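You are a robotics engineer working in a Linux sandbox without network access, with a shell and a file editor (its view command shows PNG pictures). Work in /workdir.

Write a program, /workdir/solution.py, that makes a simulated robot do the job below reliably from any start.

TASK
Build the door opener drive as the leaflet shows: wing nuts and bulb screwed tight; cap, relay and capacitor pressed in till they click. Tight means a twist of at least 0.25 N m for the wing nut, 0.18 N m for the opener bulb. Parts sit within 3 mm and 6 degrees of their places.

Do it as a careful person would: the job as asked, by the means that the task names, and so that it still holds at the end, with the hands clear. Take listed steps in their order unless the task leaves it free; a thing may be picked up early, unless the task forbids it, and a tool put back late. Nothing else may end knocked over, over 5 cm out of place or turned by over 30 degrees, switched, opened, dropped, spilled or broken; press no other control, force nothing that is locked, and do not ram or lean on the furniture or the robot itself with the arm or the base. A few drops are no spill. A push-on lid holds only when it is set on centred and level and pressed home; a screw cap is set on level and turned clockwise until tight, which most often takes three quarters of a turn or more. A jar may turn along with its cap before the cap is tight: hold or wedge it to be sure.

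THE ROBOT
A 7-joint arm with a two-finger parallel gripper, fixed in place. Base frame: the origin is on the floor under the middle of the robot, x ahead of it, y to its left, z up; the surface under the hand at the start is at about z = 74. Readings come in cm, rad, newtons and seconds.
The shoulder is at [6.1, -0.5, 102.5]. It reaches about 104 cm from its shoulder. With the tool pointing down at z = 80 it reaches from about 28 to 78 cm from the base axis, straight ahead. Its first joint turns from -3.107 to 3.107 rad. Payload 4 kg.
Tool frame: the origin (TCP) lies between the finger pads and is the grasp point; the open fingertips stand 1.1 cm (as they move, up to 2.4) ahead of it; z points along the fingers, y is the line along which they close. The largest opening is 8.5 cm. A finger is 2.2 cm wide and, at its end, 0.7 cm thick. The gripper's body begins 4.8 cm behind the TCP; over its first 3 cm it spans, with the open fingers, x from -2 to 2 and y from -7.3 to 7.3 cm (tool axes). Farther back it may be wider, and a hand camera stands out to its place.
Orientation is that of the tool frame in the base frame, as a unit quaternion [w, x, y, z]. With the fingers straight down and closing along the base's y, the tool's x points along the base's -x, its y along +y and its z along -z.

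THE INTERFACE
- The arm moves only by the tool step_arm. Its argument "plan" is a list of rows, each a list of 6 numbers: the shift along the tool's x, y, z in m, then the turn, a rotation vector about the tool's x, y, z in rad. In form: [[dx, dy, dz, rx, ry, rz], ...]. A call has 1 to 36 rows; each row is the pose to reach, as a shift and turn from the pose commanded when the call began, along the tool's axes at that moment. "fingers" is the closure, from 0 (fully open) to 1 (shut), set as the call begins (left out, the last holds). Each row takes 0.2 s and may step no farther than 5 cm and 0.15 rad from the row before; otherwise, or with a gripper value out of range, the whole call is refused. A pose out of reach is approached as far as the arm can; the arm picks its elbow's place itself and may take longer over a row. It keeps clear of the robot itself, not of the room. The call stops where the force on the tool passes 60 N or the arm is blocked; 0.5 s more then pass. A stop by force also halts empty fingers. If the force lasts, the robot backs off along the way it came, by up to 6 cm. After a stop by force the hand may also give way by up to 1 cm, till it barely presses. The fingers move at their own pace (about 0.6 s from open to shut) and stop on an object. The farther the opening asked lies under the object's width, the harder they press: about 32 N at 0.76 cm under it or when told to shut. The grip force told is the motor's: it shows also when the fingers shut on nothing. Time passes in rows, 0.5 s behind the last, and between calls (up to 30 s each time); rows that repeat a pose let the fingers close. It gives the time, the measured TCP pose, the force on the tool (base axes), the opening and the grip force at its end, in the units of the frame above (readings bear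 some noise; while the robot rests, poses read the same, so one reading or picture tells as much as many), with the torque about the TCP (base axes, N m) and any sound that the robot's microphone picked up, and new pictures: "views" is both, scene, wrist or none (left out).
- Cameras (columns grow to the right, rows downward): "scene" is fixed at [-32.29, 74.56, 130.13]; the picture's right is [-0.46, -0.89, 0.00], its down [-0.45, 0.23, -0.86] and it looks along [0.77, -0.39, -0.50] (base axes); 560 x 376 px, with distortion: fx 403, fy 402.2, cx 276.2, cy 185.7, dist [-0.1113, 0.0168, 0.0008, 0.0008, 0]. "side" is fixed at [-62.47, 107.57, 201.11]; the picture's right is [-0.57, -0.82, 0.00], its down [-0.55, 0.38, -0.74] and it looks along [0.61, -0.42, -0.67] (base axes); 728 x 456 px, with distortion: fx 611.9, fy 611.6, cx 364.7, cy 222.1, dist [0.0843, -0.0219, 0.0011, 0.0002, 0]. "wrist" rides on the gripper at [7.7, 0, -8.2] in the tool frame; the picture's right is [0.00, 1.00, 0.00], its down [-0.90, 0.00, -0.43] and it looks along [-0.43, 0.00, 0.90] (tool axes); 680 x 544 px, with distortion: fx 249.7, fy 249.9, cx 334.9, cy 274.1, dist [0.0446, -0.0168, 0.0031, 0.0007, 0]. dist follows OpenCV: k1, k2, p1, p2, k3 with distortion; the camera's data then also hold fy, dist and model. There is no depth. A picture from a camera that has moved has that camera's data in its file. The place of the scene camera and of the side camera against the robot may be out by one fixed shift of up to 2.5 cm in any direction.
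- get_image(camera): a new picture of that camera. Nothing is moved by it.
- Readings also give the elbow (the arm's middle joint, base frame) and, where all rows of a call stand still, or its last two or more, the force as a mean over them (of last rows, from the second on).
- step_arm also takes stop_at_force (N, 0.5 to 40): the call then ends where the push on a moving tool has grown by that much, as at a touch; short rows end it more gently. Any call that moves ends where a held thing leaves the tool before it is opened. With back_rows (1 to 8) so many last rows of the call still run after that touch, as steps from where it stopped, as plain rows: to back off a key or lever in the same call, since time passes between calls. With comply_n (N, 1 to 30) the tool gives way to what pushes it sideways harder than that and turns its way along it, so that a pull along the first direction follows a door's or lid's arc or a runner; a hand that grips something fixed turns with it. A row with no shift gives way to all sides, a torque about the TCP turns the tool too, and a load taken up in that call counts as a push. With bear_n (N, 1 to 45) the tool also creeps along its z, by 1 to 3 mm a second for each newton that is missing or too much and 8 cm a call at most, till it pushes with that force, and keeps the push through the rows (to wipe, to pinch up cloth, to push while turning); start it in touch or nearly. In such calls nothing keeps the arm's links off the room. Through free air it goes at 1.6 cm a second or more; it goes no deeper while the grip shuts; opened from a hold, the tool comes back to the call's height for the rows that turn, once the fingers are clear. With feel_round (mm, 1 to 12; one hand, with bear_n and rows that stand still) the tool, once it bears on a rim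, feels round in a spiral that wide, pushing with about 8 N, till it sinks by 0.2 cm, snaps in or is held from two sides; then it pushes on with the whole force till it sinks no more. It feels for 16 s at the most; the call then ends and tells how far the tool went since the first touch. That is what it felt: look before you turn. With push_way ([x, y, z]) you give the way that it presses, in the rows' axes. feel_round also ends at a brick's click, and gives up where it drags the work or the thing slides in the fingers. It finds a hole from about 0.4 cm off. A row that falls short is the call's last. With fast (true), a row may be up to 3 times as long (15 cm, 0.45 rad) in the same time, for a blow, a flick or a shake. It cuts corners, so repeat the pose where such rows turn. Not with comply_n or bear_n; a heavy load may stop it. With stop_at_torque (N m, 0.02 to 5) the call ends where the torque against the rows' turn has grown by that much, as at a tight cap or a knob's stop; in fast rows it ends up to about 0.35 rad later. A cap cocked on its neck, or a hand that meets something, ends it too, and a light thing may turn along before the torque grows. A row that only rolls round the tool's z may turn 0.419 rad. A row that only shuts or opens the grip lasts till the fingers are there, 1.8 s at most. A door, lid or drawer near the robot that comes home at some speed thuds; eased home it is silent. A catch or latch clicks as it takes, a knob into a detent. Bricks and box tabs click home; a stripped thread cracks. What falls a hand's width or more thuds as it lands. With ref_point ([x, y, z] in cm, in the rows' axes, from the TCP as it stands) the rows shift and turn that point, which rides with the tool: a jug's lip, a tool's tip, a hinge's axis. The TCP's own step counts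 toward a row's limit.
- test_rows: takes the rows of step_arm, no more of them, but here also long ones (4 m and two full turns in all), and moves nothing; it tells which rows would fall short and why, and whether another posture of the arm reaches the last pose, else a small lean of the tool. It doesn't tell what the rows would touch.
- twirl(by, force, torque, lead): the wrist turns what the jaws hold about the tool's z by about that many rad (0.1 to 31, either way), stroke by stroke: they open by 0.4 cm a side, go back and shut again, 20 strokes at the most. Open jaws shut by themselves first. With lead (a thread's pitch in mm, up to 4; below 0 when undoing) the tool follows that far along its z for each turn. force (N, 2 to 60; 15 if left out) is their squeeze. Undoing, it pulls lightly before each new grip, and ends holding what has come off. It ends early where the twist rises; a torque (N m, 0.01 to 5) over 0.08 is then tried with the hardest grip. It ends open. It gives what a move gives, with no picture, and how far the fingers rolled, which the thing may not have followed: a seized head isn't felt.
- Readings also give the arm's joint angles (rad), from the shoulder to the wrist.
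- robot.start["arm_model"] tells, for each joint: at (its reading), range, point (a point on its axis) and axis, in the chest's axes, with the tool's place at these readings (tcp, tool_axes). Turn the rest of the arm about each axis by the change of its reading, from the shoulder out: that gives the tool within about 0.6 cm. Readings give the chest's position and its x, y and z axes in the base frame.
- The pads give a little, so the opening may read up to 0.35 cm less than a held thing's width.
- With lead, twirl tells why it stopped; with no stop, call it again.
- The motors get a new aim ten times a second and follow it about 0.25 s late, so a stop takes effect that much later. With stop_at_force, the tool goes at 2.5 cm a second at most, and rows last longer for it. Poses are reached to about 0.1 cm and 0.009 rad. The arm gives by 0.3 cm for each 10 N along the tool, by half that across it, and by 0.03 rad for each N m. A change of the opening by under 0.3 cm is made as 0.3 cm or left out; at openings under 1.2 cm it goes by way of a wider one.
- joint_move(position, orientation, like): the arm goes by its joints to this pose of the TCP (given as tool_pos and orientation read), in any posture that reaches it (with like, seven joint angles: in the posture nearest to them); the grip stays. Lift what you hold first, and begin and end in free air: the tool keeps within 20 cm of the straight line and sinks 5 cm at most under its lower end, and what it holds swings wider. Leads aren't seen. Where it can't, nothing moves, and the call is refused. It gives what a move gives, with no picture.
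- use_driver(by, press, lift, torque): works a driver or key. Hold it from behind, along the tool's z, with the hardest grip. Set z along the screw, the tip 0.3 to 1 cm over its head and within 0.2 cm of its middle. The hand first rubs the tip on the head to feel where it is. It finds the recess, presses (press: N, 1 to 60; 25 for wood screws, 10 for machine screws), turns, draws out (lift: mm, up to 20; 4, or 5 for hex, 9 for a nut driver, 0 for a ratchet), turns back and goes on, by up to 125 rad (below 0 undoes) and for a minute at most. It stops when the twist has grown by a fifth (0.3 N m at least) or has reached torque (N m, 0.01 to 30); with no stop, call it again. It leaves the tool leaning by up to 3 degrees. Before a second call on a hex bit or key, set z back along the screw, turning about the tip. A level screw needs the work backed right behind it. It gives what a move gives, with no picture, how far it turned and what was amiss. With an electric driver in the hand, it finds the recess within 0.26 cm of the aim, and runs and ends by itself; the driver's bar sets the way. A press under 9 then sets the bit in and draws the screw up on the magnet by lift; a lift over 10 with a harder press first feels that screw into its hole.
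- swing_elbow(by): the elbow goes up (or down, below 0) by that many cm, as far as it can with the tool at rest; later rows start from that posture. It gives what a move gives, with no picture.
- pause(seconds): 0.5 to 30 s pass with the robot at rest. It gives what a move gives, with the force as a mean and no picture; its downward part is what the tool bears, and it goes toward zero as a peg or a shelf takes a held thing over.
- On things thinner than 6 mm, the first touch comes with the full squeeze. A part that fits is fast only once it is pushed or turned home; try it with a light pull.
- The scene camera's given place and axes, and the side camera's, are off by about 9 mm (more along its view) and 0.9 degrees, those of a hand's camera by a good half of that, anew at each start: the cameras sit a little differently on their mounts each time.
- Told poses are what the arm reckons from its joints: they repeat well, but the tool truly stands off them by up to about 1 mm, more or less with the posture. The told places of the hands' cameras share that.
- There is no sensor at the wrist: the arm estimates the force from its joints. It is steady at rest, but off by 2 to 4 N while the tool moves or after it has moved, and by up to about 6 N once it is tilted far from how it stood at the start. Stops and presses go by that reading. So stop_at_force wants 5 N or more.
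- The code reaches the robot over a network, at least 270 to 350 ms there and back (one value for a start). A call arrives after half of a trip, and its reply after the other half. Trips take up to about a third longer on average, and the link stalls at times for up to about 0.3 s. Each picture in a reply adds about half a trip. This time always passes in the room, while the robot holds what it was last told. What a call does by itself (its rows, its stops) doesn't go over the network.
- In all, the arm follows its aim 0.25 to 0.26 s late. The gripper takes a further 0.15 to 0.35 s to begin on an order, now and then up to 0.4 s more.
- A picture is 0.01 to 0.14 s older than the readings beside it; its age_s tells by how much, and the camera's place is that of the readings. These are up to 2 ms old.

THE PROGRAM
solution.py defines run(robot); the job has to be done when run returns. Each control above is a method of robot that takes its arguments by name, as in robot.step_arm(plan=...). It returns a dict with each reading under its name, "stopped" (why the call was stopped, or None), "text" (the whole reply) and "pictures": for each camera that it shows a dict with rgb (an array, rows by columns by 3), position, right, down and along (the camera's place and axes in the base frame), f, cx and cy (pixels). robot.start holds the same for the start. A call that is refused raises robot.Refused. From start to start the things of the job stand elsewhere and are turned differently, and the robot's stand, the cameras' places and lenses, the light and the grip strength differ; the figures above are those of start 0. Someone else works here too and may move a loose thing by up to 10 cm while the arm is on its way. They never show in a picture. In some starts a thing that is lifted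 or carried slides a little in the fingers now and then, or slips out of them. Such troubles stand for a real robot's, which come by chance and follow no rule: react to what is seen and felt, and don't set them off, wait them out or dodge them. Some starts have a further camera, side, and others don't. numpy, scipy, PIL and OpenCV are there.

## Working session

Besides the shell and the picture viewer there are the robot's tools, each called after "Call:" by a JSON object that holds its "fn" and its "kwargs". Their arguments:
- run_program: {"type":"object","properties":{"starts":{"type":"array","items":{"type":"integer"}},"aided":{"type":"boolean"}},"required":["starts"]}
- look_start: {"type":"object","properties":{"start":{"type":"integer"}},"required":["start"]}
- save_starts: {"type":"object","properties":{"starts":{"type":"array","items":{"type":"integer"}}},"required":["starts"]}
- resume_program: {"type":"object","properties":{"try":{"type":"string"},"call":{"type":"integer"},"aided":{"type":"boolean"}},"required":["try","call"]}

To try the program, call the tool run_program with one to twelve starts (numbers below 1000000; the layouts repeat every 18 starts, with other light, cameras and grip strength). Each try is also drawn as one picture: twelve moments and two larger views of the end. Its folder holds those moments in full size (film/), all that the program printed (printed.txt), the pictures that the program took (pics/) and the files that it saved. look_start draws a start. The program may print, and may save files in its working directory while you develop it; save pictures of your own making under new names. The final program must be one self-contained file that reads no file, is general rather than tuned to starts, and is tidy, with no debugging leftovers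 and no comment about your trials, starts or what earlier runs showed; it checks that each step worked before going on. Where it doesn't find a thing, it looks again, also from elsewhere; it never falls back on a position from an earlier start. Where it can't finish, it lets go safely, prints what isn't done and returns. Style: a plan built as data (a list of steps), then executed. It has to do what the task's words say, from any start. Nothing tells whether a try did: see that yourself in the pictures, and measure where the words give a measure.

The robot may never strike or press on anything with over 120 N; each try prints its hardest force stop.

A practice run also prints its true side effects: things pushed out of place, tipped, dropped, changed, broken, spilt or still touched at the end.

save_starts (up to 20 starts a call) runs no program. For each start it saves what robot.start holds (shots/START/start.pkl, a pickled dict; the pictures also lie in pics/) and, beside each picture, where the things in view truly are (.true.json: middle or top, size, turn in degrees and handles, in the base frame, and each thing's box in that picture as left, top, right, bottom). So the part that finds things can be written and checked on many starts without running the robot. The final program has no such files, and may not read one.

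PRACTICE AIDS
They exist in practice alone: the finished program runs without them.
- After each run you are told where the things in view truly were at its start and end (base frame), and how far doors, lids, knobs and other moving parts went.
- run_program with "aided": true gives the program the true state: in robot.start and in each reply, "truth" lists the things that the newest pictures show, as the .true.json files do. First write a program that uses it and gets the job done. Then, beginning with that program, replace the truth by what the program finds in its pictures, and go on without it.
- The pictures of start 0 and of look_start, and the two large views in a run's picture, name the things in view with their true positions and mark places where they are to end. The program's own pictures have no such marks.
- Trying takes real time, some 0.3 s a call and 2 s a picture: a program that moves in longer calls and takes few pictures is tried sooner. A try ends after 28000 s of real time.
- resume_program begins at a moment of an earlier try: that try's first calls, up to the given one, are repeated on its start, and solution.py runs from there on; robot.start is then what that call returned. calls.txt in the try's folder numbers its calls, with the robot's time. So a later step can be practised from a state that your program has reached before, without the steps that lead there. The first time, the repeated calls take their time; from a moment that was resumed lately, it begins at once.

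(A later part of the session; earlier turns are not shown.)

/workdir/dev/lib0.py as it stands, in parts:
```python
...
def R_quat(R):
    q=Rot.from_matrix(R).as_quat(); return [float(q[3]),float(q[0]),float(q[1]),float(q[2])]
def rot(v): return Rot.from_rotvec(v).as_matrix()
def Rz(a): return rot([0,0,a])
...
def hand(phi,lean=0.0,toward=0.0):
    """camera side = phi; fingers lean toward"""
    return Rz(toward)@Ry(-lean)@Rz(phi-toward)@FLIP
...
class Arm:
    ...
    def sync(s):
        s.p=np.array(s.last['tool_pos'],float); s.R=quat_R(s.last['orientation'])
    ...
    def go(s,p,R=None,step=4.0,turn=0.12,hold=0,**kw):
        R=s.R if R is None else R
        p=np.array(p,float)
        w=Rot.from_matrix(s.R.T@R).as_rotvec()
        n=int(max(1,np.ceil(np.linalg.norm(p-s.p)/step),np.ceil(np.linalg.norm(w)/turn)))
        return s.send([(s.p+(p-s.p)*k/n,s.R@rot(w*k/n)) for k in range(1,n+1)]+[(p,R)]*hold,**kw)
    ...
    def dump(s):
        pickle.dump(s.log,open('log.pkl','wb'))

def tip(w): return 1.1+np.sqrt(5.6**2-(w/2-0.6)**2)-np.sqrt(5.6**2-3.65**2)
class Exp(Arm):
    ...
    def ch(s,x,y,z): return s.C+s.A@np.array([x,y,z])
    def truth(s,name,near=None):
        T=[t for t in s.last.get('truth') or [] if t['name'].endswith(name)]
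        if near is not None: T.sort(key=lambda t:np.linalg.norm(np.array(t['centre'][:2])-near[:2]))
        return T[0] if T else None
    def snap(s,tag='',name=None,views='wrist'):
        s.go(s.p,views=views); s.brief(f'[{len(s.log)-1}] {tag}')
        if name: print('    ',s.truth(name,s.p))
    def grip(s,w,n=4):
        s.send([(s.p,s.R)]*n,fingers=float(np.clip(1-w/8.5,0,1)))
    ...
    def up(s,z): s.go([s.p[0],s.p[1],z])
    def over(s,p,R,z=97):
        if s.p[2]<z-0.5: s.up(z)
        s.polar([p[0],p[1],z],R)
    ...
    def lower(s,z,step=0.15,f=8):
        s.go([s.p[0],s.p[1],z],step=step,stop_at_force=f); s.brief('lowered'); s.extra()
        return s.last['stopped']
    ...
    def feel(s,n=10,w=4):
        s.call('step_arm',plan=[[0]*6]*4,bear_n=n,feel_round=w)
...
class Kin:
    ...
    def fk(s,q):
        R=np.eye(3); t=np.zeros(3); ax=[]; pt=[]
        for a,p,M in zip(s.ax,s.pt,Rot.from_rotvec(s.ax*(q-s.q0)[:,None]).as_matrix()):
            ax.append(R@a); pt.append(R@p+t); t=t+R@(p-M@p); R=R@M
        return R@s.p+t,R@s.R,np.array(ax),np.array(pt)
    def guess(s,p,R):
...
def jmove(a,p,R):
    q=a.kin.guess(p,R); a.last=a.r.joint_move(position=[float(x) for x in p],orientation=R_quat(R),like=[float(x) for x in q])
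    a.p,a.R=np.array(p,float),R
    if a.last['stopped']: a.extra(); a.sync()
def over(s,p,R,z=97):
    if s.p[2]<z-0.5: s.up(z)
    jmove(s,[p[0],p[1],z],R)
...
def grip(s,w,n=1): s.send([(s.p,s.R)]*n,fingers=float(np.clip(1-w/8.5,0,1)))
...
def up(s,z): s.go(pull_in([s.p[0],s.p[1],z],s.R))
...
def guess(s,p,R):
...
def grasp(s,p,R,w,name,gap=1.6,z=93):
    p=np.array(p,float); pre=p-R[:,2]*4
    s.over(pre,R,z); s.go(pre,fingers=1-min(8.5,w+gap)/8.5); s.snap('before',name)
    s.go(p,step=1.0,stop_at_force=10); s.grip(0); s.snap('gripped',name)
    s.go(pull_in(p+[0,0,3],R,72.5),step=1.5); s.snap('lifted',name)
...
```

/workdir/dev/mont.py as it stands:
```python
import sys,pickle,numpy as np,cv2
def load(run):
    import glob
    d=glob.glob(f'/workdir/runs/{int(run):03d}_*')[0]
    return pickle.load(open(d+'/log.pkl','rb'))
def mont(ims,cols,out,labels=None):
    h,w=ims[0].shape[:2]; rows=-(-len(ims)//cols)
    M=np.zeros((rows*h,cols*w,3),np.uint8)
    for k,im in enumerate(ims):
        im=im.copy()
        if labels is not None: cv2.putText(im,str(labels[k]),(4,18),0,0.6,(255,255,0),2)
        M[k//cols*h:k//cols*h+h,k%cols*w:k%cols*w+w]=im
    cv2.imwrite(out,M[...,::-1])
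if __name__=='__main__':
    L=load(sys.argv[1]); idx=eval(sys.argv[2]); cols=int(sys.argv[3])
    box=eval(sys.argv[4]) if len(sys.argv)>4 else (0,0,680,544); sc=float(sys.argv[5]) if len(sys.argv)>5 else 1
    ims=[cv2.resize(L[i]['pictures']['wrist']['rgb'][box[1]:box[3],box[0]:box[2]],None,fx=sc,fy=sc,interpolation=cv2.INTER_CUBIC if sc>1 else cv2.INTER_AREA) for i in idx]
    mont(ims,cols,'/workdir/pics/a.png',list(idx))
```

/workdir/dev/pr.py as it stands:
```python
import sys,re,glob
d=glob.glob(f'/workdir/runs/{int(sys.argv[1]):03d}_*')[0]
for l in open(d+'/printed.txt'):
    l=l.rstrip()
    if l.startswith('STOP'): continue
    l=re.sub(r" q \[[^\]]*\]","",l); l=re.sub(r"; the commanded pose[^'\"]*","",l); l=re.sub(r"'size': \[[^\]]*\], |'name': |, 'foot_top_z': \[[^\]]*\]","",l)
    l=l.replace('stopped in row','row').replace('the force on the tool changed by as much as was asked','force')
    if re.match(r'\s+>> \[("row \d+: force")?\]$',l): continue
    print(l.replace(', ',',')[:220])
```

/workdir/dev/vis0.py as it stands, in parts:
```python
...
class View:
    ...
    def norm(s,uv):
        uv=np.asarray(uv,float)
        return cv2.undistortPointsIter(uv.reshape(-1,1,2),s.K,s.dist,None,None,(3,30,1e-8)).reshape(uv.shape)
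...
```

View /workdir/pics/a.png

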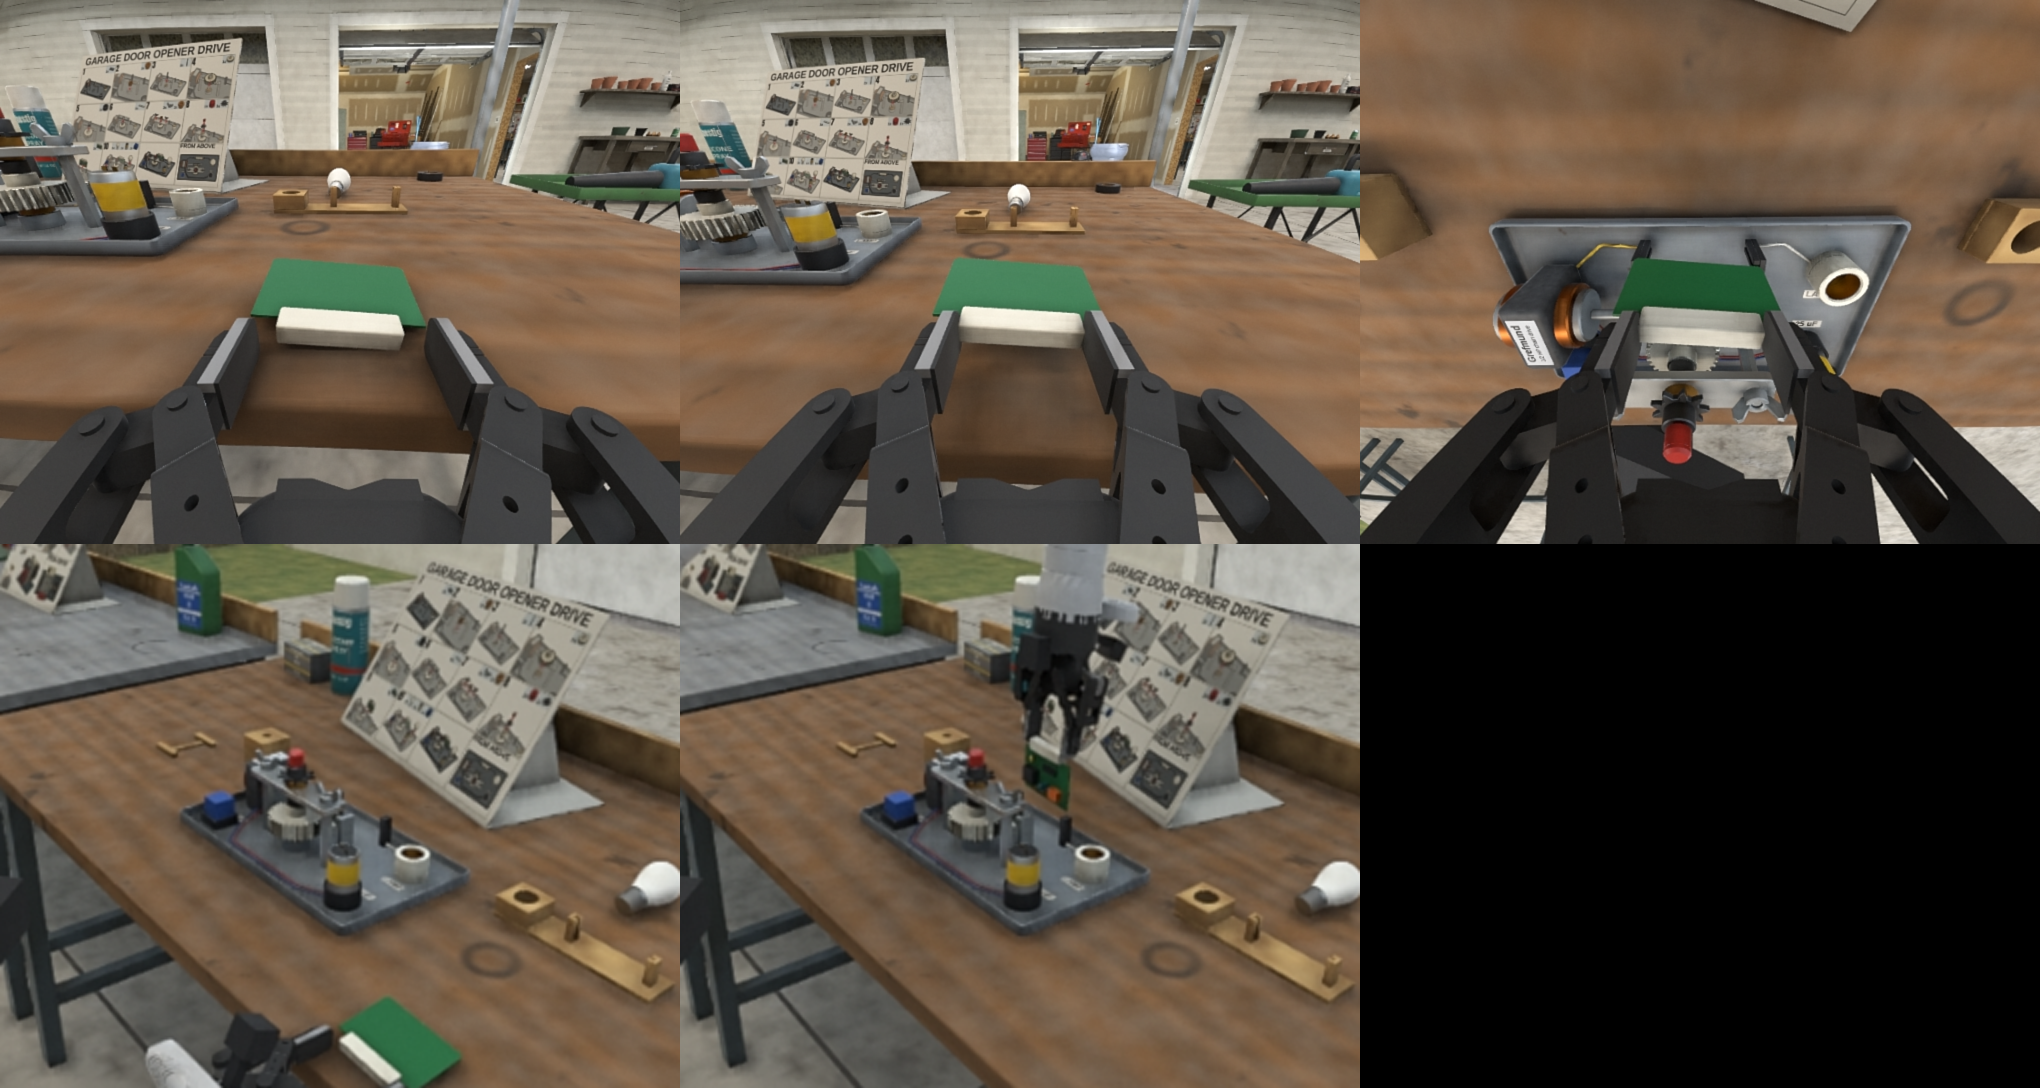

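```bash
cd /workdir; cat > solution.py <<'E'
exec(open('/workdir/dev/lib0.py').read())
def run(robot):
    a=Exp(robot); D=np.radians; a.kin=Kin(pickle.load(open('/workdir/shots/5/start.pkl','rb')))
    U=lambda t:np.array([np.cos(D(t)),np.sin(D(t)),0]); ez=np.array([0,0,1.])
    tb=lambda x,y,z=0:U(-45)*x+U(45)*y+ez*(74+z)
    a.go(a.p,Rz(D(6))@a.R); a.snap('turned','board'); t=a.truth('board')
    d=a.ch(-0.0,6.8,0)-np.array(t['centre']); d[2]=-0.4
    a.go(a.p+d,step=0.3); a.snap('above','board'); z=a.p[2]
    a.lower(z-1.2); a.snap('low','board')
    if a.p[2]>z-0.8: a.feel(8,3); a.snap('felt','board')
    a.lower(z-4.3); a.snap('seated','board'); a.grip(7.5); a.up(90); a.snap('released','board',views='both')
    # bulb
    a.over([83,27,0],hand(D(20),D(30),D(20)),88); a.snap('bulb','bulb'); t=a.truth('bulb'); c=np.array(t['centre']); u=U(43)*np.cos(D(10))+ez*np.sin(D(10))
    g=c+u*1.9; R=hand(D(43),D(35),D(43)); p=g-R[:,2]*(tip(4.6)-1.1)
    a.grasp(p,R,4.6,'bulb',z=88)
    T=Rz(D(-120-43)); R2=T@R
    print(a.kin.guess(tb(42,50,3),R2))
    a.dump()
E
```

```text
(no output)
```

Call:
{"fn": "resume_program", "kwargs": {"try": "015_start5", "call": 443, "aided": true}}

```text
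start 5: the program ran to its end; ended at 954 s after 21 calls; force stops 0; side effects: do bulb is still touched; picture: runs/016_start5/film.png
truly, at the start (base frame, cm): flanged bearing middle [22.7, 43.0, 75.0], turned 102.0 degrees; flanged bearing middle [43.1, 60.5, 75.0], turned -41.0 degrees; drive shaft middle [37.8, 59.0, 80.4], turned -45.0 degrees; nylon gear middle [28.7, 51.8, 75.6], turned 19.0 degrees; shaft spacer middle [13.2, 63.2, 74.6], turned 59.0 degrees; bearing bridge middle [24.4, 63.3, 75.3], turned 45.0 degrees; chain sprocket middle [63.9, 39.8, 74.8], turned 45.0 degrees; control board middle [73.3, 10.0, 74.8], turned -6.0 degrees; wing nut middle [48.7, 9.3, 75.0], turned 137.0 degrees; wing nut middle [37.7, 18.6, 75.0], turned 130.0 degrees; shaft cap middle [57.2, -2.8, 74.8], turned 69.0 degrees; motor capacitor middle [62.1, 4.1, 75.7], turned -97.0 degrees; motor relay middle [79.3, -2.5, 75.5], turned -159.0 degrees; opener bulb middle [85.3, 26.9, 75.9], turned 171.0 degrees
truly, at the end (base frame, cm): flanged bearing middle [45.8, 33.6, 82.4], turned -26.0 degrees; nylon gear middle [45.8, 33.6, 78.5], turned 37.0 degrees; shaft spacer middle [45.8, 33.6, 80.7], turned 43.0 degrees; bearing bridge middle [45.8, 33.6, 82.2], turned 135.0 degrees; chain sprocket middle [45.8, 33.7, 84.3], turned 35.0 degrees; control board middle [52.8, 38.6, 77.9], turned -45.0 degrees; wing nut middle [49.9, 29.6, 83.6], turned 141.0 degrees; wing nut middle [41.7, 37.8, 83.6], turned 147.0 degrees; shaft cap middle [45.8, 33.6, 86.0], turned 145.0 degrees; motor capacitor middle [52.5, 22.2, 77.5], turned -64.0 degrees; motor relay middle [35.4, 38.4, 76.5], turned -45.0 degrees; opener bulb middle [85.4, 26.8, 78.8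], turned 169.0 degrees; electrical tape roll middle [116.8, 24.7, 74.9], turned -35.0 degrees; leaflet middle [66.0, 65.1, 87.3], turned -59.0 degrees; opener chassis middle [48.1, 33.9, 78.6], turned -45.0 degrees
78, 0.045, 1.395, 0.169] 
     >> []
[2] low t 925.4 p [53.21, 39.35, 85.53] err [-0.01 -0.01  0.08] F [-0.5, -1.6, 0.2] T [0.12, -0.11, 0.03] w 6.08 40.1 q [0.693, 0.993, -0.028, 0.878, 0.045, 1.395, 0.168] 
     {'name': 'control board', 'centre': [52.8, 38.7, 80.8], 'size': [9.0, 1.9, 7.0], 'yaw': -44.0, 'tilt': 1, 'foot_top_z': [77.2, 84.3]}
lowered t 930.6 p [53.24, 39.33, 82.65] err [ 0.02 -0.03  0.3 ] F [-1.4, -2.9, 5.5] T [0.11, 0.04, -0.26] w 6.08 40.3 q [0.695, 1.023, -0.026, 0.909, 0.047, 1.335, 0.161] 
     >> []
[3] seated t 931.5 p [53.24, 39.33, 82.65] err [ 0.02 -0.03  0.3 ] F [-1.3, -2.9, 5.4] T [0.13, 0.07, -0.27] w 6.08 39.0 q [0.695, 1.023, -0.026, 0.909, 0.047, 1.333, 0.161] 
     {'name': 'control board', 'centre': [52.8, 38.6, 77.9], 'size': [9.0, 1.9, 7.0], 'yaw': -45.0, 'tilt': 1, 'foot_top_z': [74.4, 81.4]}
[4] released t 935.6 p [53.27, 39.31, 90.02] err [ 0.05 -0.05  0.02] F [-1.1, -1.2, -1.9] T [0.05, -0.1, -0.01] w 7.53 0.0 q [0.693, 0.953, -0.031, 0.815, 0.049, 1.491, 0.175] 
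     {'name': 'control board', 'centre': [52.8, 38.6, 77.9], 'size': [9.0, 1.9, 7.0], 'yaw': -45.0, 'tilt': 0, 'foot_top_z': [74.4, 81.4]}
[5] bulb t 940.0 p [83.04, 27.01, 88.02] err [0.04 0.01 0.02] F [-1.3, -1.1, -1.9] T [-0.04, -0.34, -0.11] w 7.53 0.1 q [0.339, 1.031, 0.012, 0.838, -0.016, 0.749, 0.023] 
     {'name': 'opener bulb', 'centre': [85.3, 26.9, 75.9], 'size': [4.6, 4.6, 8.4], 'yaw': 171.0, 'tilt': 80, 'foot_top_z': [72.5, 79.3]}
[6] before t 945.9 p [84.55, 26.14, 80.4] err [ 0.02 -0.05  0.  ] F [-0.6, -0.4, -1.1] T [0.05, -0.15, -0.04] w 6.24 0.1 q [0.185, 1.166, -0.072, 0.85, -0.412, 0.635, 0.829] 
     {'name': 'opener bulb', 'centre': [85.3, 26.9, 75.9], 'size': [4.6, 4.6, 8.4], 'yaw': 171.0, 'tilt': 80, 'foot_top_z': [72.5, 79.3]}
[7] gripped t 951.5 p [86.2, 27.73, 77.14] err [-0.01 -0.02  0.02] F [0.2, -0.4, -0.4] T [-0.03, -0.04, -0.02] w 4.48 39.8 q [0.211, 1.269, -0.054, 0.714, -0.405, 0.66, 0.798] 
     {'name': 'opener bulb', 'centre': [85.4, 26.8, 75.9], 'size': [4.6, 4.6, 8.4], 'yaw': 169.0, 'tilt': 80, 'foot_top_z': [72.5, 79.3]}
[8] lifted t 953.8 p [86.22, 27.79, 80.06] err [ 0.01  0.04 -0.06] F [-0.2, -1.9, -0.8] T [0.21, -0.17, 0.14] w 4.48 39.5 q [0.215, 1.23, -0.044, 0.705, -0.394, 0.705, 0.771] 
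     {'name': 'opener bulb', 'centre': [85.4, 26.8, 78.8], 'size': [4.6, 4.6, 8.4], 'yaw': 169.0, 'tilt': 80, 'foot_top_z': [75.4, 82.2]}
[ 0.30023532  1.35225952  0.          0.51793904  0.40586745  1.73202802
 -2.42380705]
```

```bash
cd /workdir; python3 dev/pr.py 16; python3 dev/mont.py 16 "[1,2,4,5,7,8]" 3
```

```text
[0] turned t 919.2 p [53.63,39.61,87.1] err [0.   0.   0.05] F [-0.2,-1.6,-0.9] T [0.07,-0.05,-0.02] w 6.08 39.9
     {'control board','centre': [53.3,39.0,82.3],'yaw': -45.0,'tilt': 1}
[1] above t 921.7 p [53.29,39.32,86.66] err [ 0.07 -0.04  0.01] F [0.5,-0.6,-0.9] T [0.06,0.06,0.05] w 6.08 39.7
     {'control board','centre': [52.9,38.7,81.9],'yaw': -45.0,'tilt': 1}
lowered t 924.5 p [53.21,39.35,85.5] err [-0.01 -0.01  0.05] F [-0.6,-1.5,0.2] T [0.12,-0.11,0.03] w 6.08 40.2
[2] low t 925.4 p [53.21,39.35,85.53] err [-0.01 -0.01  0.08] F [-0.5,-1.6,0.2] T [0.12,-0.11,0.03] w 6.08 40.1
     {'control board','centre': [52.8,38.7,80.8],'yaw': -44.0,'tilt': 1}
lowered t 930.6 p [53.24,39.33,82.65] err [ 0.02 -0.03  0.3 ] F [-1.4,-2.9,5.5] T [0.11,0.04,-0.26] w 6.08 40.3
[3] seated t 931.5 p [53.24,39.33,82.65] err [ 0.02 -0.03  0.3 ] F [-1.3,-2.9,5.4] T [0.13,0.07,-0.27] w 6.08 39.0
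     {'control board','centre': [52.8,38.6,77.9],'yaw': -45.0,'tilt': 1}
[4] released t 935.6 p [53.27,39.31,90.02] err [ 0.05 -0.05  0.02] F [-1.1,-1.2,-1.9] T [0.05,-0.1,-0.01] w 7.53 0.0
     {'control board','centre': [52.8,38.6,77.9],'yaw': -45.0,'tilt': 0}
[5] bulb t 940.0 p [83.04,27.01,88.02] err [0.04 0.01 0.02] F [-1.3,-1.1,-1.9] T [-0.04,-0.34,-0.11] w 7.53 0.1
     {'opener bulb','centre': [85.3,26.9,75.9],'yaw': 171.0,'tilt': 80}
[6] before t 945.9 p [84.55,26.14,80.4] err [ 0.02 -0.05  0.  ] F [-0.6,-0.4,-1.1] T [0.05,-0.15,-0.04] w 6.24 0.1
     {'opener bulb','centre': [85.3,26.9,75.9],'yaw': 171.0,'tilt': 80}
[7] gripped t 951.5 p [86.2,27.73,77.14] err [-0.01 -0.02  0.02] F [0.2,-0.4,-0.4] T [-0.03,-0.04,-0.02] w 4.48 39.8
     {'opener bulb','centre': [85.4,26.8,75.9],'yaw': 169.0,'tilt': 80}
[8] lifted t 953.8 p [86.22,27.79,80.06] err [ 0.01  0.04 -0.06] F [-0.2,-1.9,-0.8] T [0.21,-0.17,0.14] w 4.48 39.5
     {'opener bulb','centre': [85.4,26.8,78.8],'yaw': 169.0,'tilt': 80}
[ 0.30023532  1.35225952  0.          0.51793904  0.40586745  1.73202802
 -2.42380705]
```

View /workdir/pics/a.png

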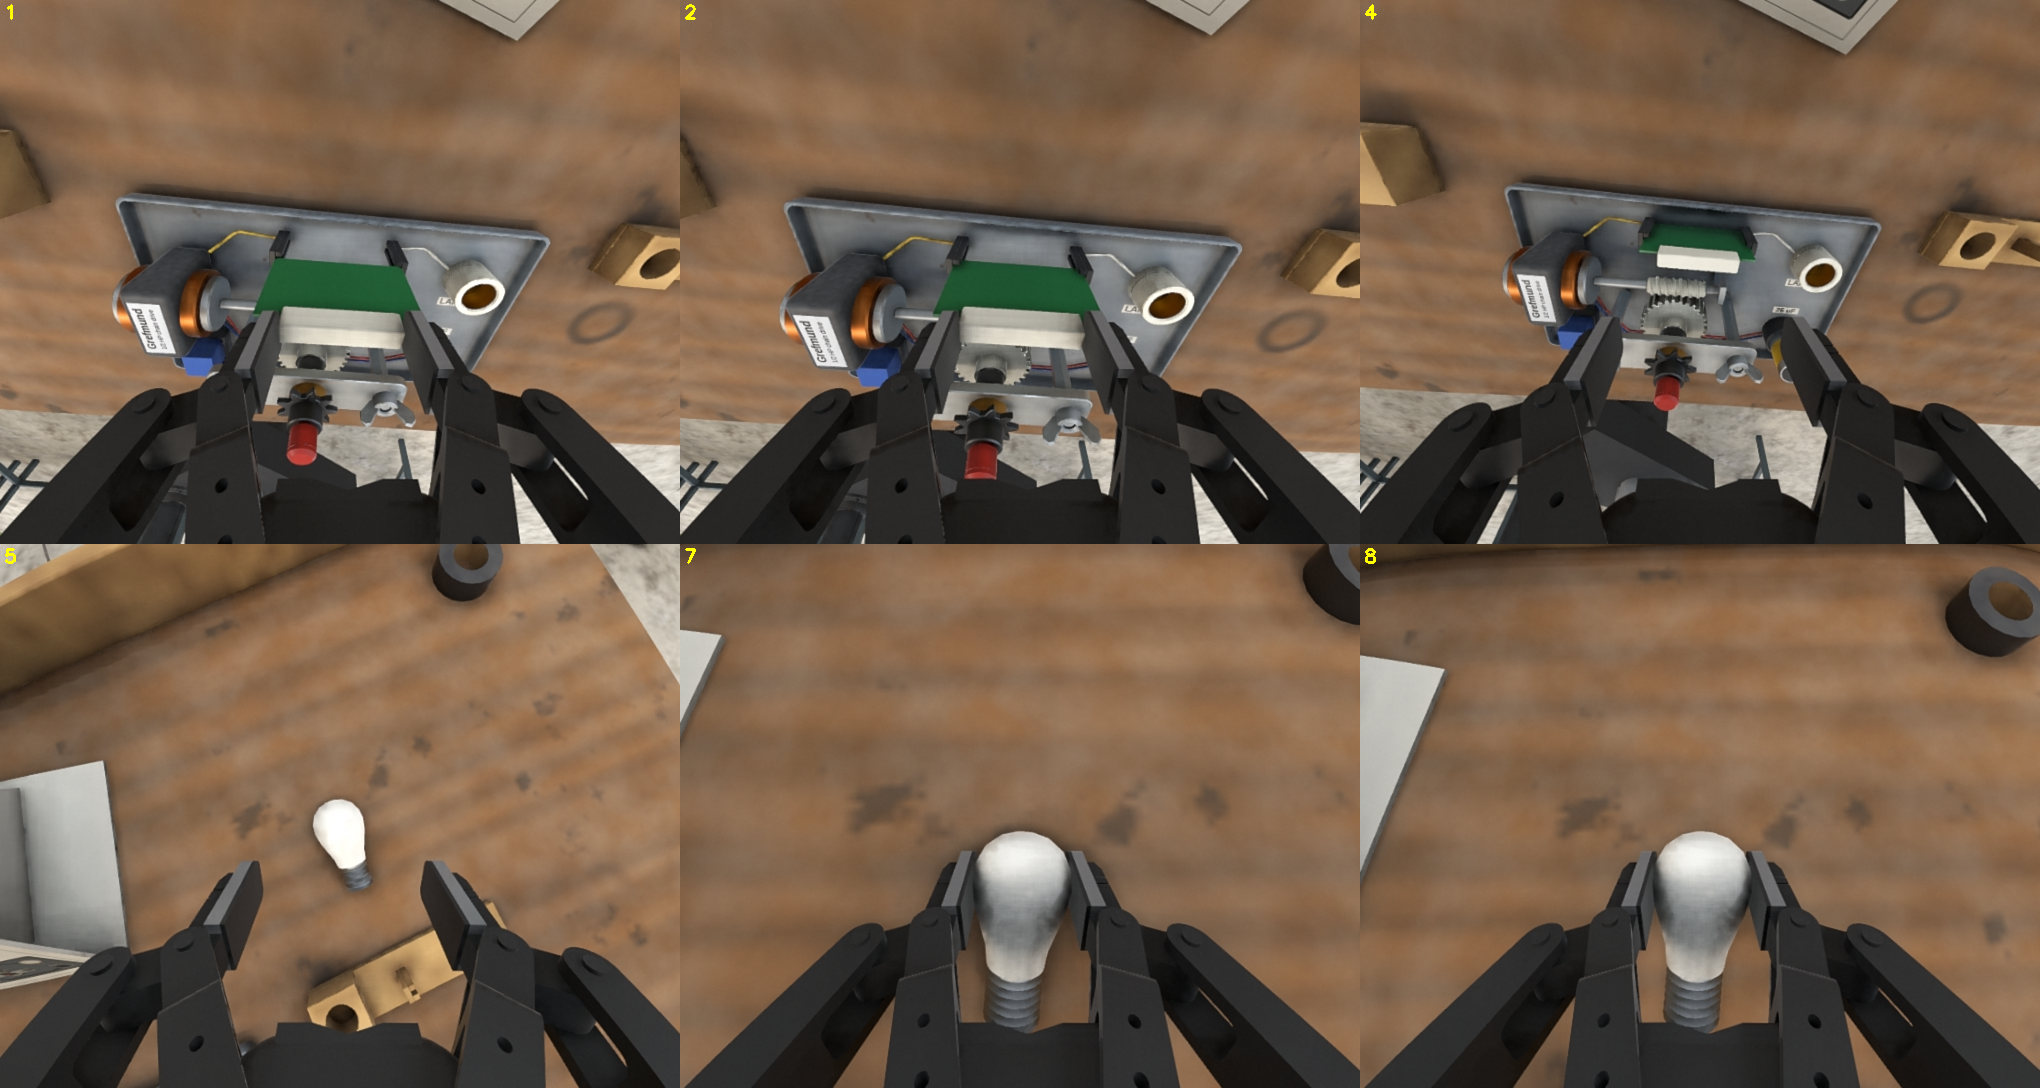

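```bash
cd /workdir; cat > solution.py <<'E'
exec(open('/workdir/dev/lib0.py').read())
def run(robot):
    a=Exp(robot); D=np.radians; a.kin=Kin(pickle.load(open('/workdir/shots/5/start.pkl','rb')))
    U=lambda t:np.array([np.cos(D(t)),np.sin(D(t)),0]); ez=np.array([0,0,1.])
    tb=lambda x,y,z=0:U(-45)*x+U(45)*y+ez*(74+z)
    T=Rz(D(-83-43)); c=np.array([85.4,26.8,78.8]); c2=tb(44,48,1.9); q=c2+T@(a.p-c); R=T@a.R
    a.over(q,R,88); a.go(q+ez); a.lower(q[2]); a.snap('down','bulb'); a.grip(6.2); a.go(a.p-a.R[:,2]*4); a.snap('staged','bulb'); a.up(88); a.snap('staged','bulb')
    t=a.truth('bulb'); c=np.array(t['centre']); u=U(-83)*np.cos(D(10))+ez*np.sin(D(10))
    g=c+u*1.9; R=hand(D(97),D(50),D(97)); p=g-R[:,2]*(tip(4.6)-1.1)
    a.grasp(p,R,4.6,'bulb',z=88); a.up(95)
    T=Rz(D(-110+83))@rot(np.cross(U(-83),ez)*D(80)); T=T if (T@R)[:,2]@U(70)>0 else Rz(np.pi)@T; print((T@R).round(2))
    q=a.ch(11.67,4.40,3.36+4.2+0.5)+T@(p-c)
    a.over(q,T@R,95); a.go(q+ez); a.go(q,step=0.5); a.snap('above','bulb',views='both')
    a.lower(q[2]-3.2); a.snap('low','bulb')
    a.dump()
E
```

```text
(no output)
```

Call:
{"fn": "resume_program", "kwargs": {"try": "016_start5", "call": 464, "aided": true}}

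```text
start 5: the program crashed; ended at 956 s after 2 calls; force stops 0; side effects: do bulb is still touched; picture: runs/017_start5/film.png
truly, at the start (base frame, cm): flanged bearing middle [22.7, 43.0, 75.0], turned 102.0 degrees; flanged bearing middle [43.1, 60.5, 75.0], turned -41.0 degrees; drive shaft middle [37.8, 59.0, 80.4], turned -45.0 degrees; nylon gear middle [28.7, 51.8, 75.6], turned 19.0 degrees; shaft spacer middle [13.2, 63.2, 74.6], turned 59.0 degrees; bearing bridge middle [24.4, 63.3, 75.3], turned 45.0 degrees; chain sprocket middle [63.9, 39.8, 74.8], turned 45.0 degrees; control board middle [73.3, 10.0, 74.8], turned -6.0 degrees; wing nut middle [48.7, 9.3, 75.0], turned 137.0 degrees; wing nut middle [37.7, 18.6, 75.0], turned 130.0 degrees; shaft cap middle [57.2, -2.8, 74.8], turned 69.0 degrees; motor capacitor middle [62.1, 4.1, 75.7], turned -97.0 degrees; motor relay middle [79.3, -2.5, 75.5], turned -159.0 degrees; opener bulb middle [85.3, 26.9, 75.9], turned 171.0 degrees
truly, at the end (base frame, cm): flanged bearing middle [45.8, 33.6, 82.4], turned -26.0 degrees; nylon gear middle [45.8, 33.6, 78.5], turned 37.0 degrees; shaft spacer middle [45.8, 33.6, 80.7], turned 43.0 degrees; bearing bridge middle [45.8, 33.6, 82.2], turned 135.0 degrees; chain sprocket middle [45.8, 33.7, 84.3], turned 35.0 degrees; control board middle [52.8, 38.6, 77.9], turned -45.0 degrees; wing nut middle [49.9, 29.6, 83.6], turned 141.0 degrees; wing nut middle [41.7, 37.8, 83.6], turned 147.0 degrees; shaft cap middle [45.8, 33.6, 86.0], turned 145.0 degrees; motor capacitor middle [52.5, 22.2, 77.5], turned -64.0 degrees; motor relay middle [35.4, 38.4, 76.5], turned -45.0 degrees; opener bulb middle [85.4, 26.8, 86.7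], turned 169.0 degrees; electrical tape roll middle [116.8, 24.7, 74.9], turned -35.0 degrees; leaflet middle [66.0, 65.1, 87.3], turned -59.0 degrees; opener chassis middle [48.1, 33.9, 78.6], turned -45.0 degrees
Traceback (most recent call last):
  File "solution.py", line 7, in run
    a.over(q,R,88); a.go(q+ez); a.lower(q[2]); a.snap('down','bulb'); a.grip(6.2); a.go(a.p-a.R[:,2]*4); a.snap('staged','bulb'); a.up(88); a.snap('staged','bulb')
    ~~~~~~^^^^^^^^
  File "<string>", line 158, in over
  File "<string>", line 138, in jmove
Refused: it found no way there; nothing moved
```

```bash
cd /workdir; python3 dev/pr.py 17; python3 dev/mont.py 17 "[0,1,3,5,6,7]" 3
```

```text
Traceback (most recent call last):
  File "solution.py",line 7,in run
    a.over(q,R,88); a.go(q+ez); a.lower(q[2]); a.snap('down','bulb'); a.grip(6.2); a.go(a.p-a.R[:,2]*4); a.snap('staged','bulb'); a.up(88); a.snap('staged','bulb')
    ~~~~~~^^^^^^^^
  File "<string>",line 158,in over
  File "<string>",line 138,in jmove
Refused: it found no way there; nothing movedTraceback (most recent call last):
  File "/workdir/dev/mont.py", line 15, in <module>
    L=load(sys.argv[1]); idx=eval(sys.argv[2]); cols=int(sys.argv[3])
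  File "/workdir/dev/mont.py", line 5, in load
    return pickle.load(open(d+'/log.pkl','rb'))
                       ~~~~^^^^^^^^^^^^^^^^^^^
FileNotFoundError: [Errno 2] No such file or directory: '/workdir/runs/017_start5/log.pkl'
```

View /workdir/pics/a.png

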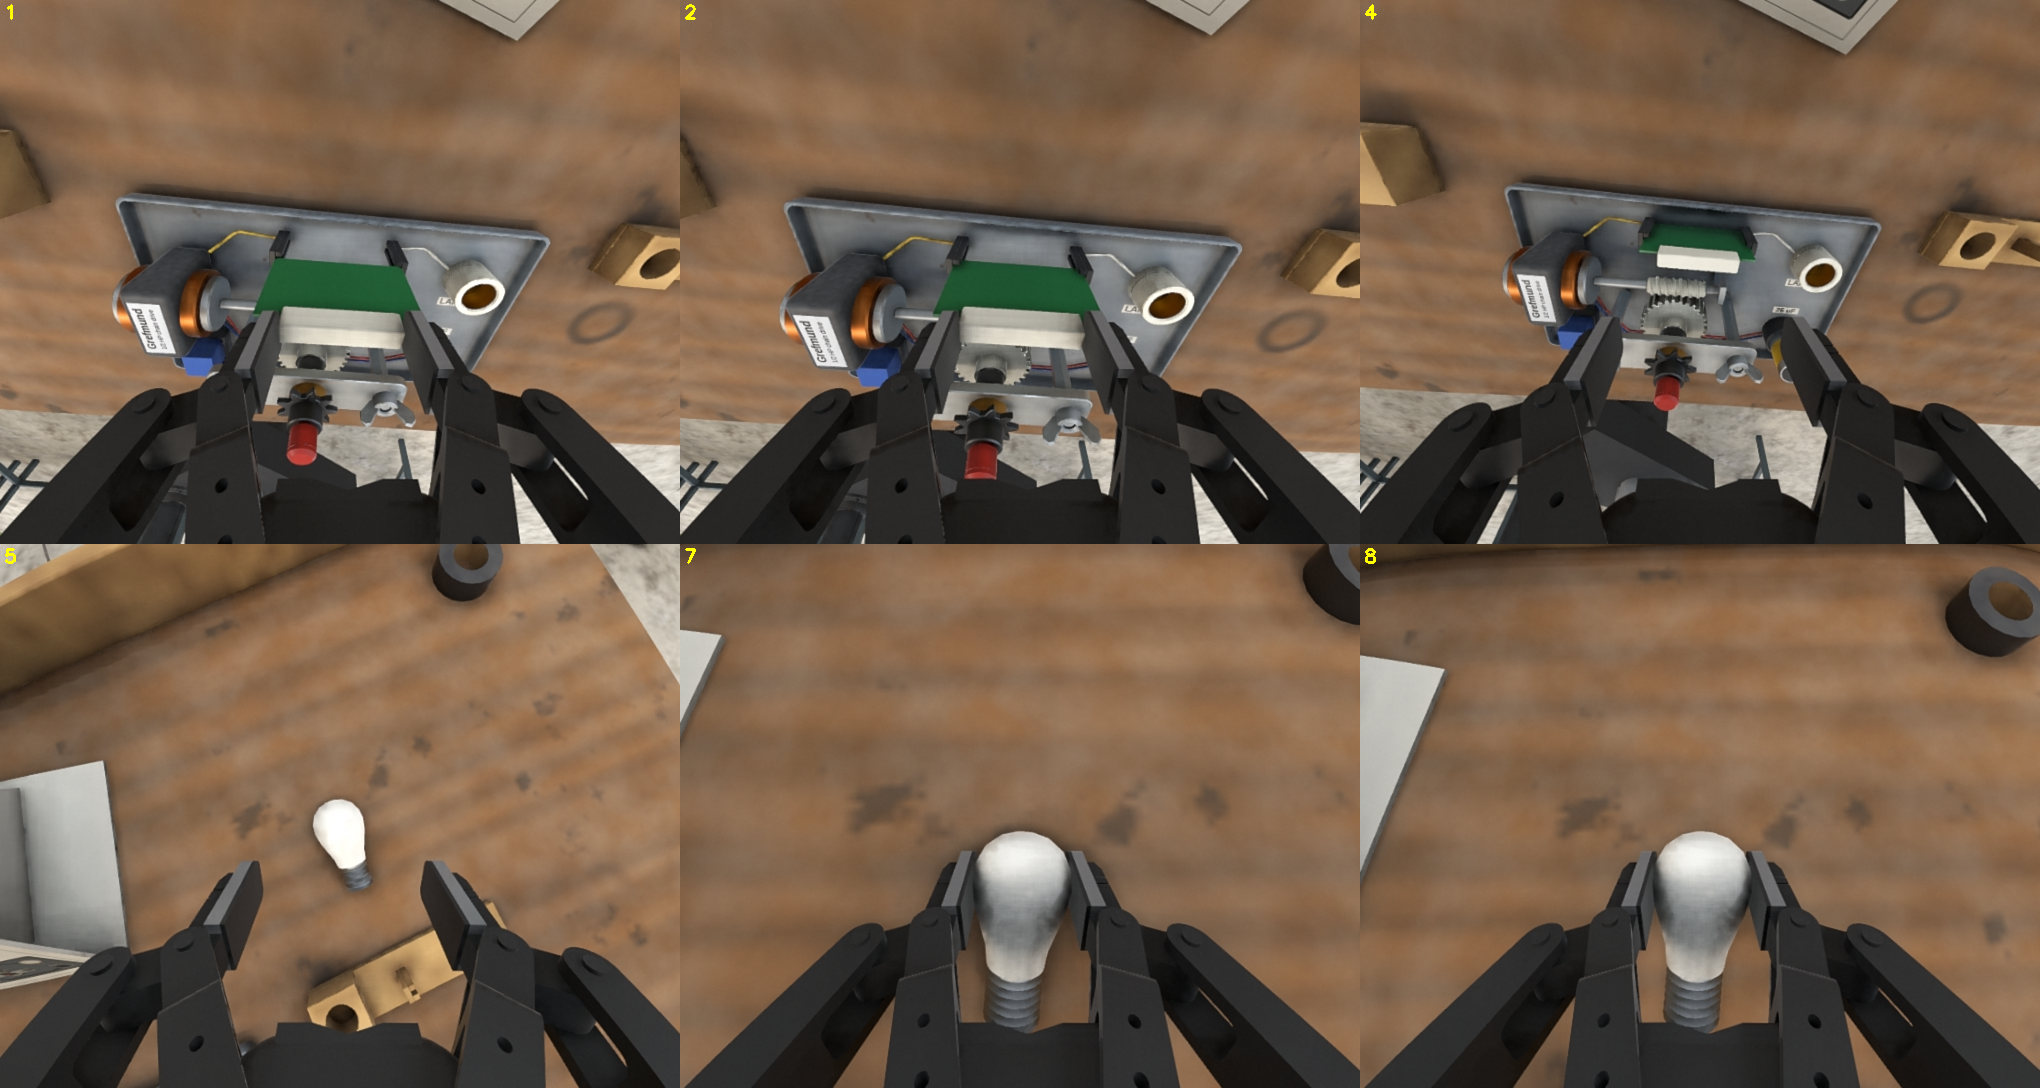

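```bash
cd /workdir; cat > solution.py <<'E'
exec(open('/workdir/dev/lib0.py').read())
def run(robot):
    a=Exp(robot); D=np.radians; a.kin=Kin(robot.start); rng=np.random.default_rng(1)
    np.set_printoptions(precision=2,suppress=True,linewidth=200)
    n=0
    while n<60:
        az=rng.uniform(-0.4,1.5); r=rng.uniform(40,70); z=rng.uniform(100,108)
        p=np.array([r*np.cos(az),r*np.sin(az),z]); R=hand(az+rng.uniform(-2.3,2.3),D(rng.uniform(0,50)),az+rng.uniform(-1.8,1.8))
        q=a.kin.guess(p,R)
        if q is None or (abs(q)>a.kin.lim[:,1]-0.1).any(): continue
        n+=1; q0=np.array(a.last['joint angles']); t0=a.last['clock']
        P=np.array([a.kin.fk(q0+(q-q0)*k/20)[0] for k in range(21)]); d=(P[-1]-P[0]); d/=np.linalg.norm(d)
        dev=np.linalg.norm(np.cross(P-P[0],d),axis=1).max(); sink=min(P[0,2],P[-1,2])-P[:,2].min()
        try:
            jmove(a,p,R); print('ok ',q,'dq',round(abs(np.array(a.last['joint angles'])-q).max(),2),'maxmove',abs(q-q0).max().round(2),'t',round(a.last['clock']-t0,1),'dev',dev.round(1),'sink',sink.round(1))
        except robot.Refused as e:
            print('NO ',q,p,'dev',dev.round(1),'sink',sink.round(1),'fkerr',np.linalg.norm(P[-1]-p).round(2),e)
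            try:
                a.last=robot.joint_move(position=p.tolist(),orientation=R_quat(R)); a.sync(); print('     free',np.array(a.last['joint angles']))
            except robot.Refused as e: print('     also refused')
E
```

```text
(no output)
```

Call:
{"fn": "run_program", "kwargs": {"starts": [5], "aided": true}}

```text
start 5: the program ran to its end; ended at 365 s after 60 calls; force stops 0; side effects: none; picture: runs/018_start5/film.png
truly, at the start (base frame, cm): flanged bearing middle [22.7, 43.0, 75.0], turned 102.0 degrees; flanged bearing middle [43.1, 60.5, 75.0], turned -41.0 degrees; drive shaft middle [37.8, 59.0, 80.4], turned -45.0 degrees; nylon gear middle [28.7, 51.8, 75.6], turned 19.0 degrees; shaft spacer middle [13.2, 63.2, 74.6], turned 59.0 degrees; bearing bridge middle [24.4, 63.3, 75.3], turned 45.0 degrees; chain sprocket middle [63.9, 39.8, 74.8], turned 45.0 degrees; control board middle [73.3, 10.0, 74.8], turned -6.0 degrees; wing nut middle [48.7, 9.3, 75.0], turned 137.0 degrees; wing nut middle [37.7, 18.6, 75.0], turned 130.0 degrees; shaft cap middle [57.2, -2.8, 74.8], turned 69.0 degrees; motor capacitor middle [62.1, 4.1, 75.7], turned -97.0 degrees; motor relay middle [79.3, -2.5, 75.5], turned -159.0 degrees; opener bulb middle [85.3, 26.9, 75.9], turned 171.0 degrees
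truly, at the end (base frame, cm): flanged bearing middle [22.7, 43.0, 75.0], turned 102.0 degrees; flanged bearing middle [43.1, 60.5, 75.0], turned -41.0 degrees; drive shaft middle [37.8, 59.0, 80.4], turned -45.0 degrees; nylon gear middle [28.7, 51.8, 75.6], turned 19.0 degrees; shaft spacer middle [13.2, 63.2, 74.6], turned 59.0 degrees; bearing bridge middle [24.4, 63.3, 75.3], turned 45.0 degrees; chain sprocket middle [63.9, 39.8, 74.8], turned 45.0 degrees; control board middle [73.3, 10.0, 74.8], turned -6.0 degrees; wing nut middle [48.7, 9.3, 75.0], turned 137.0 degrees; wing nut middle [37.7, 18.6, 75.0], turned 130.0 degrees; shaft cap middle [57.2, -2.8, 74.8], turned 69.0 degrees; motor capacitor middle [62.1, 4.1, 75.7], turned -97.0 degrees; motor relay middle [79.3, -2.5, 75.5], turned -159.0 degrees; opener bulb middle [85.3, 26.9, 75.9], turned 171.0 degrees; opener chassis middle [48.1, 33.9, 78.6], turned -45.0 degrees
0.06  0.89 -0.33] dq 0.01 maxmove 1.38 t 5.0 dev 10.7 sink 0.0
ok  [-0.51 -0.07  0.    2.18 -0.79  0.64  0.39] dq 0.01 maxmove 0.85 t 3.4 dev 1.4 sink 0.0
ok  [ 1.65  0.56  0.    1.32  0.72  1.17 -1.65] dq 0.01 maxmove 2.15 t 6.8 dev 11.5 sink 4.1
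ok  [-0.39  0.5   0.    1.3  -0.28  0.95  1.52] dq 0.01 maxmove 3.15 t 10.1 dev 17.1 sink 3.3
ok  [-0.49  0.24  0.    1.56 -0.14  1.37  0.51] dq 0.06 maxmove 1.0 t 3.8 dev 0.5 sink 0.0
ok  [0.03 0.44 0.   1.43 0.25 1.25 0.79] dq 0.01 maxmove 0.48 t 2.4 dev 1.0 sink 0.0
ok  [-0.64  0.33  0.    1.64 -0.37  1.35  0.61] dq 0.02 maxmove 0.66 t 2.8 dev 1.5 sink 1.3
ok  [-0.07  0.28  0.    1.69  0.21  1.05  0.26] dq 0.01 maxmove 0.59 t 2.6 dev 1.6 sink 1.1
ok  [0.55 0.3  0.   1.6  0.46 1.53 0.2 ] dq 0.05 maxmove 0.62 t 2.6 dev 1.4 sink 0.0
ok  [ 0.47  0.61  0.    1.12  0.02  1.42 -0.58] dq 0.01 maxmove 0.78 t 3.2 dev 0.7 sink 0.0
ok  [0.19 0.44 0.   1.36 0.26 1.44 1.55] dq 0.05 maxmove 2.12 t 7.0 dev 1.3 sink 0.0
ok  [1.76 0.09 0.   2.14 0.86 0.84 0.97] dq 0.15 maxmove 1.61 t 4.9 dev 9.2 sink 0.0
ok  [0.07 0.39 0.   1.49 0.37 1.33 1.4 ] dq 0.01 maxmove 1.55 t 5.1 dev 11.5 sink 0.0
ok  [ 1.67  0.73  0.    0.99  0.4   1.52 -2.13] dq 0.03 maxmove 3.53 t 11.1 dev 17.1 sink 0.0
ok  [ 0.52  0.66  0.    1.29 -0.68  1.41  1.89] dq 0.02 maxmove 4.0 t 12.4 dev 4.2 sink 3.8
ok  [ 0.92  0.66  0.    1.02 -0.06  1.46 -2.23] dq 0.02 maxmove 4.11 t 12.8 dev 1.7 sink 0.9
ok  [0.92 0.9  0.   0.51 0.06 1.72 1.09] dq 0.05 maxmove 3.31 t 10.5 dev 0.2 sink 0.0
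ok  [ 0.07  0.24  0.    1.66 -0.15  0.9   0.13] dq 0.02 maxmove 1.15 t 3.8 dev 6.6 sink 0.0
ok  [ 1.52  0.3   0.    1.49 -0.05  1.02 -2.11] dq 0.02 maxmove 2.26 t 7.4 dev 12.4 sink 0.0
ok  [ 0.75 -0.    0.    2.08 -0.34  0.55  2.33] dq 0.07 maxmove 4.45 t 13.8 dev 3.2 sink 0.0
ok  [ 0.2   0.5   0.    1.67  0.62  1.61 -2.33] dq 0.04 maxmove 4.68 t 14.3 dev 6.8 sink 5.6
ok  [ 0.39  0.14  0.    1.7   0.06  1.31 -2.2 ] dq 0.02 maxmove 0.55 t 2.6 dev 1.8 sink 0.5
ok  [-0.01  0.43  0.    1.27 -0.24  1.37 -0.9 ] dq 0.03 maxmove 1.3 t 4.7 dev 1.4 sink 0.0
ok  [ 1.1   0.14  0.    1.66 -0.06  1.2   1.46] dq 0.04 maxmove 2.37 t 7.7 dev 6.4 sink 0.0
ok  [-0.1   0.    0.    1.97 -0.13  0.76  0.25] dq 0.39 maxmove 1.21 t 4.4 dev 7.1 sink 0.0
ok  [0.19 0.45 0.   1.46 0.42 0.98 1.53] dq 0.02 maxmove 1.28 t 4.7 dev 0.6 sink 0.0
ok  [0.18 0.52 0.   1.3  0.41 1.48 0.25] dq 0.03 maxmove 1.27 t 4.6 dev 0.7 sink 0.3
ok  [ 0.86 -0.12  0.    2.23 -1.    0.74  2.43] dq 0.06 maxmove 2.17 t 7.2 dev 8.4 sink 2.1
```

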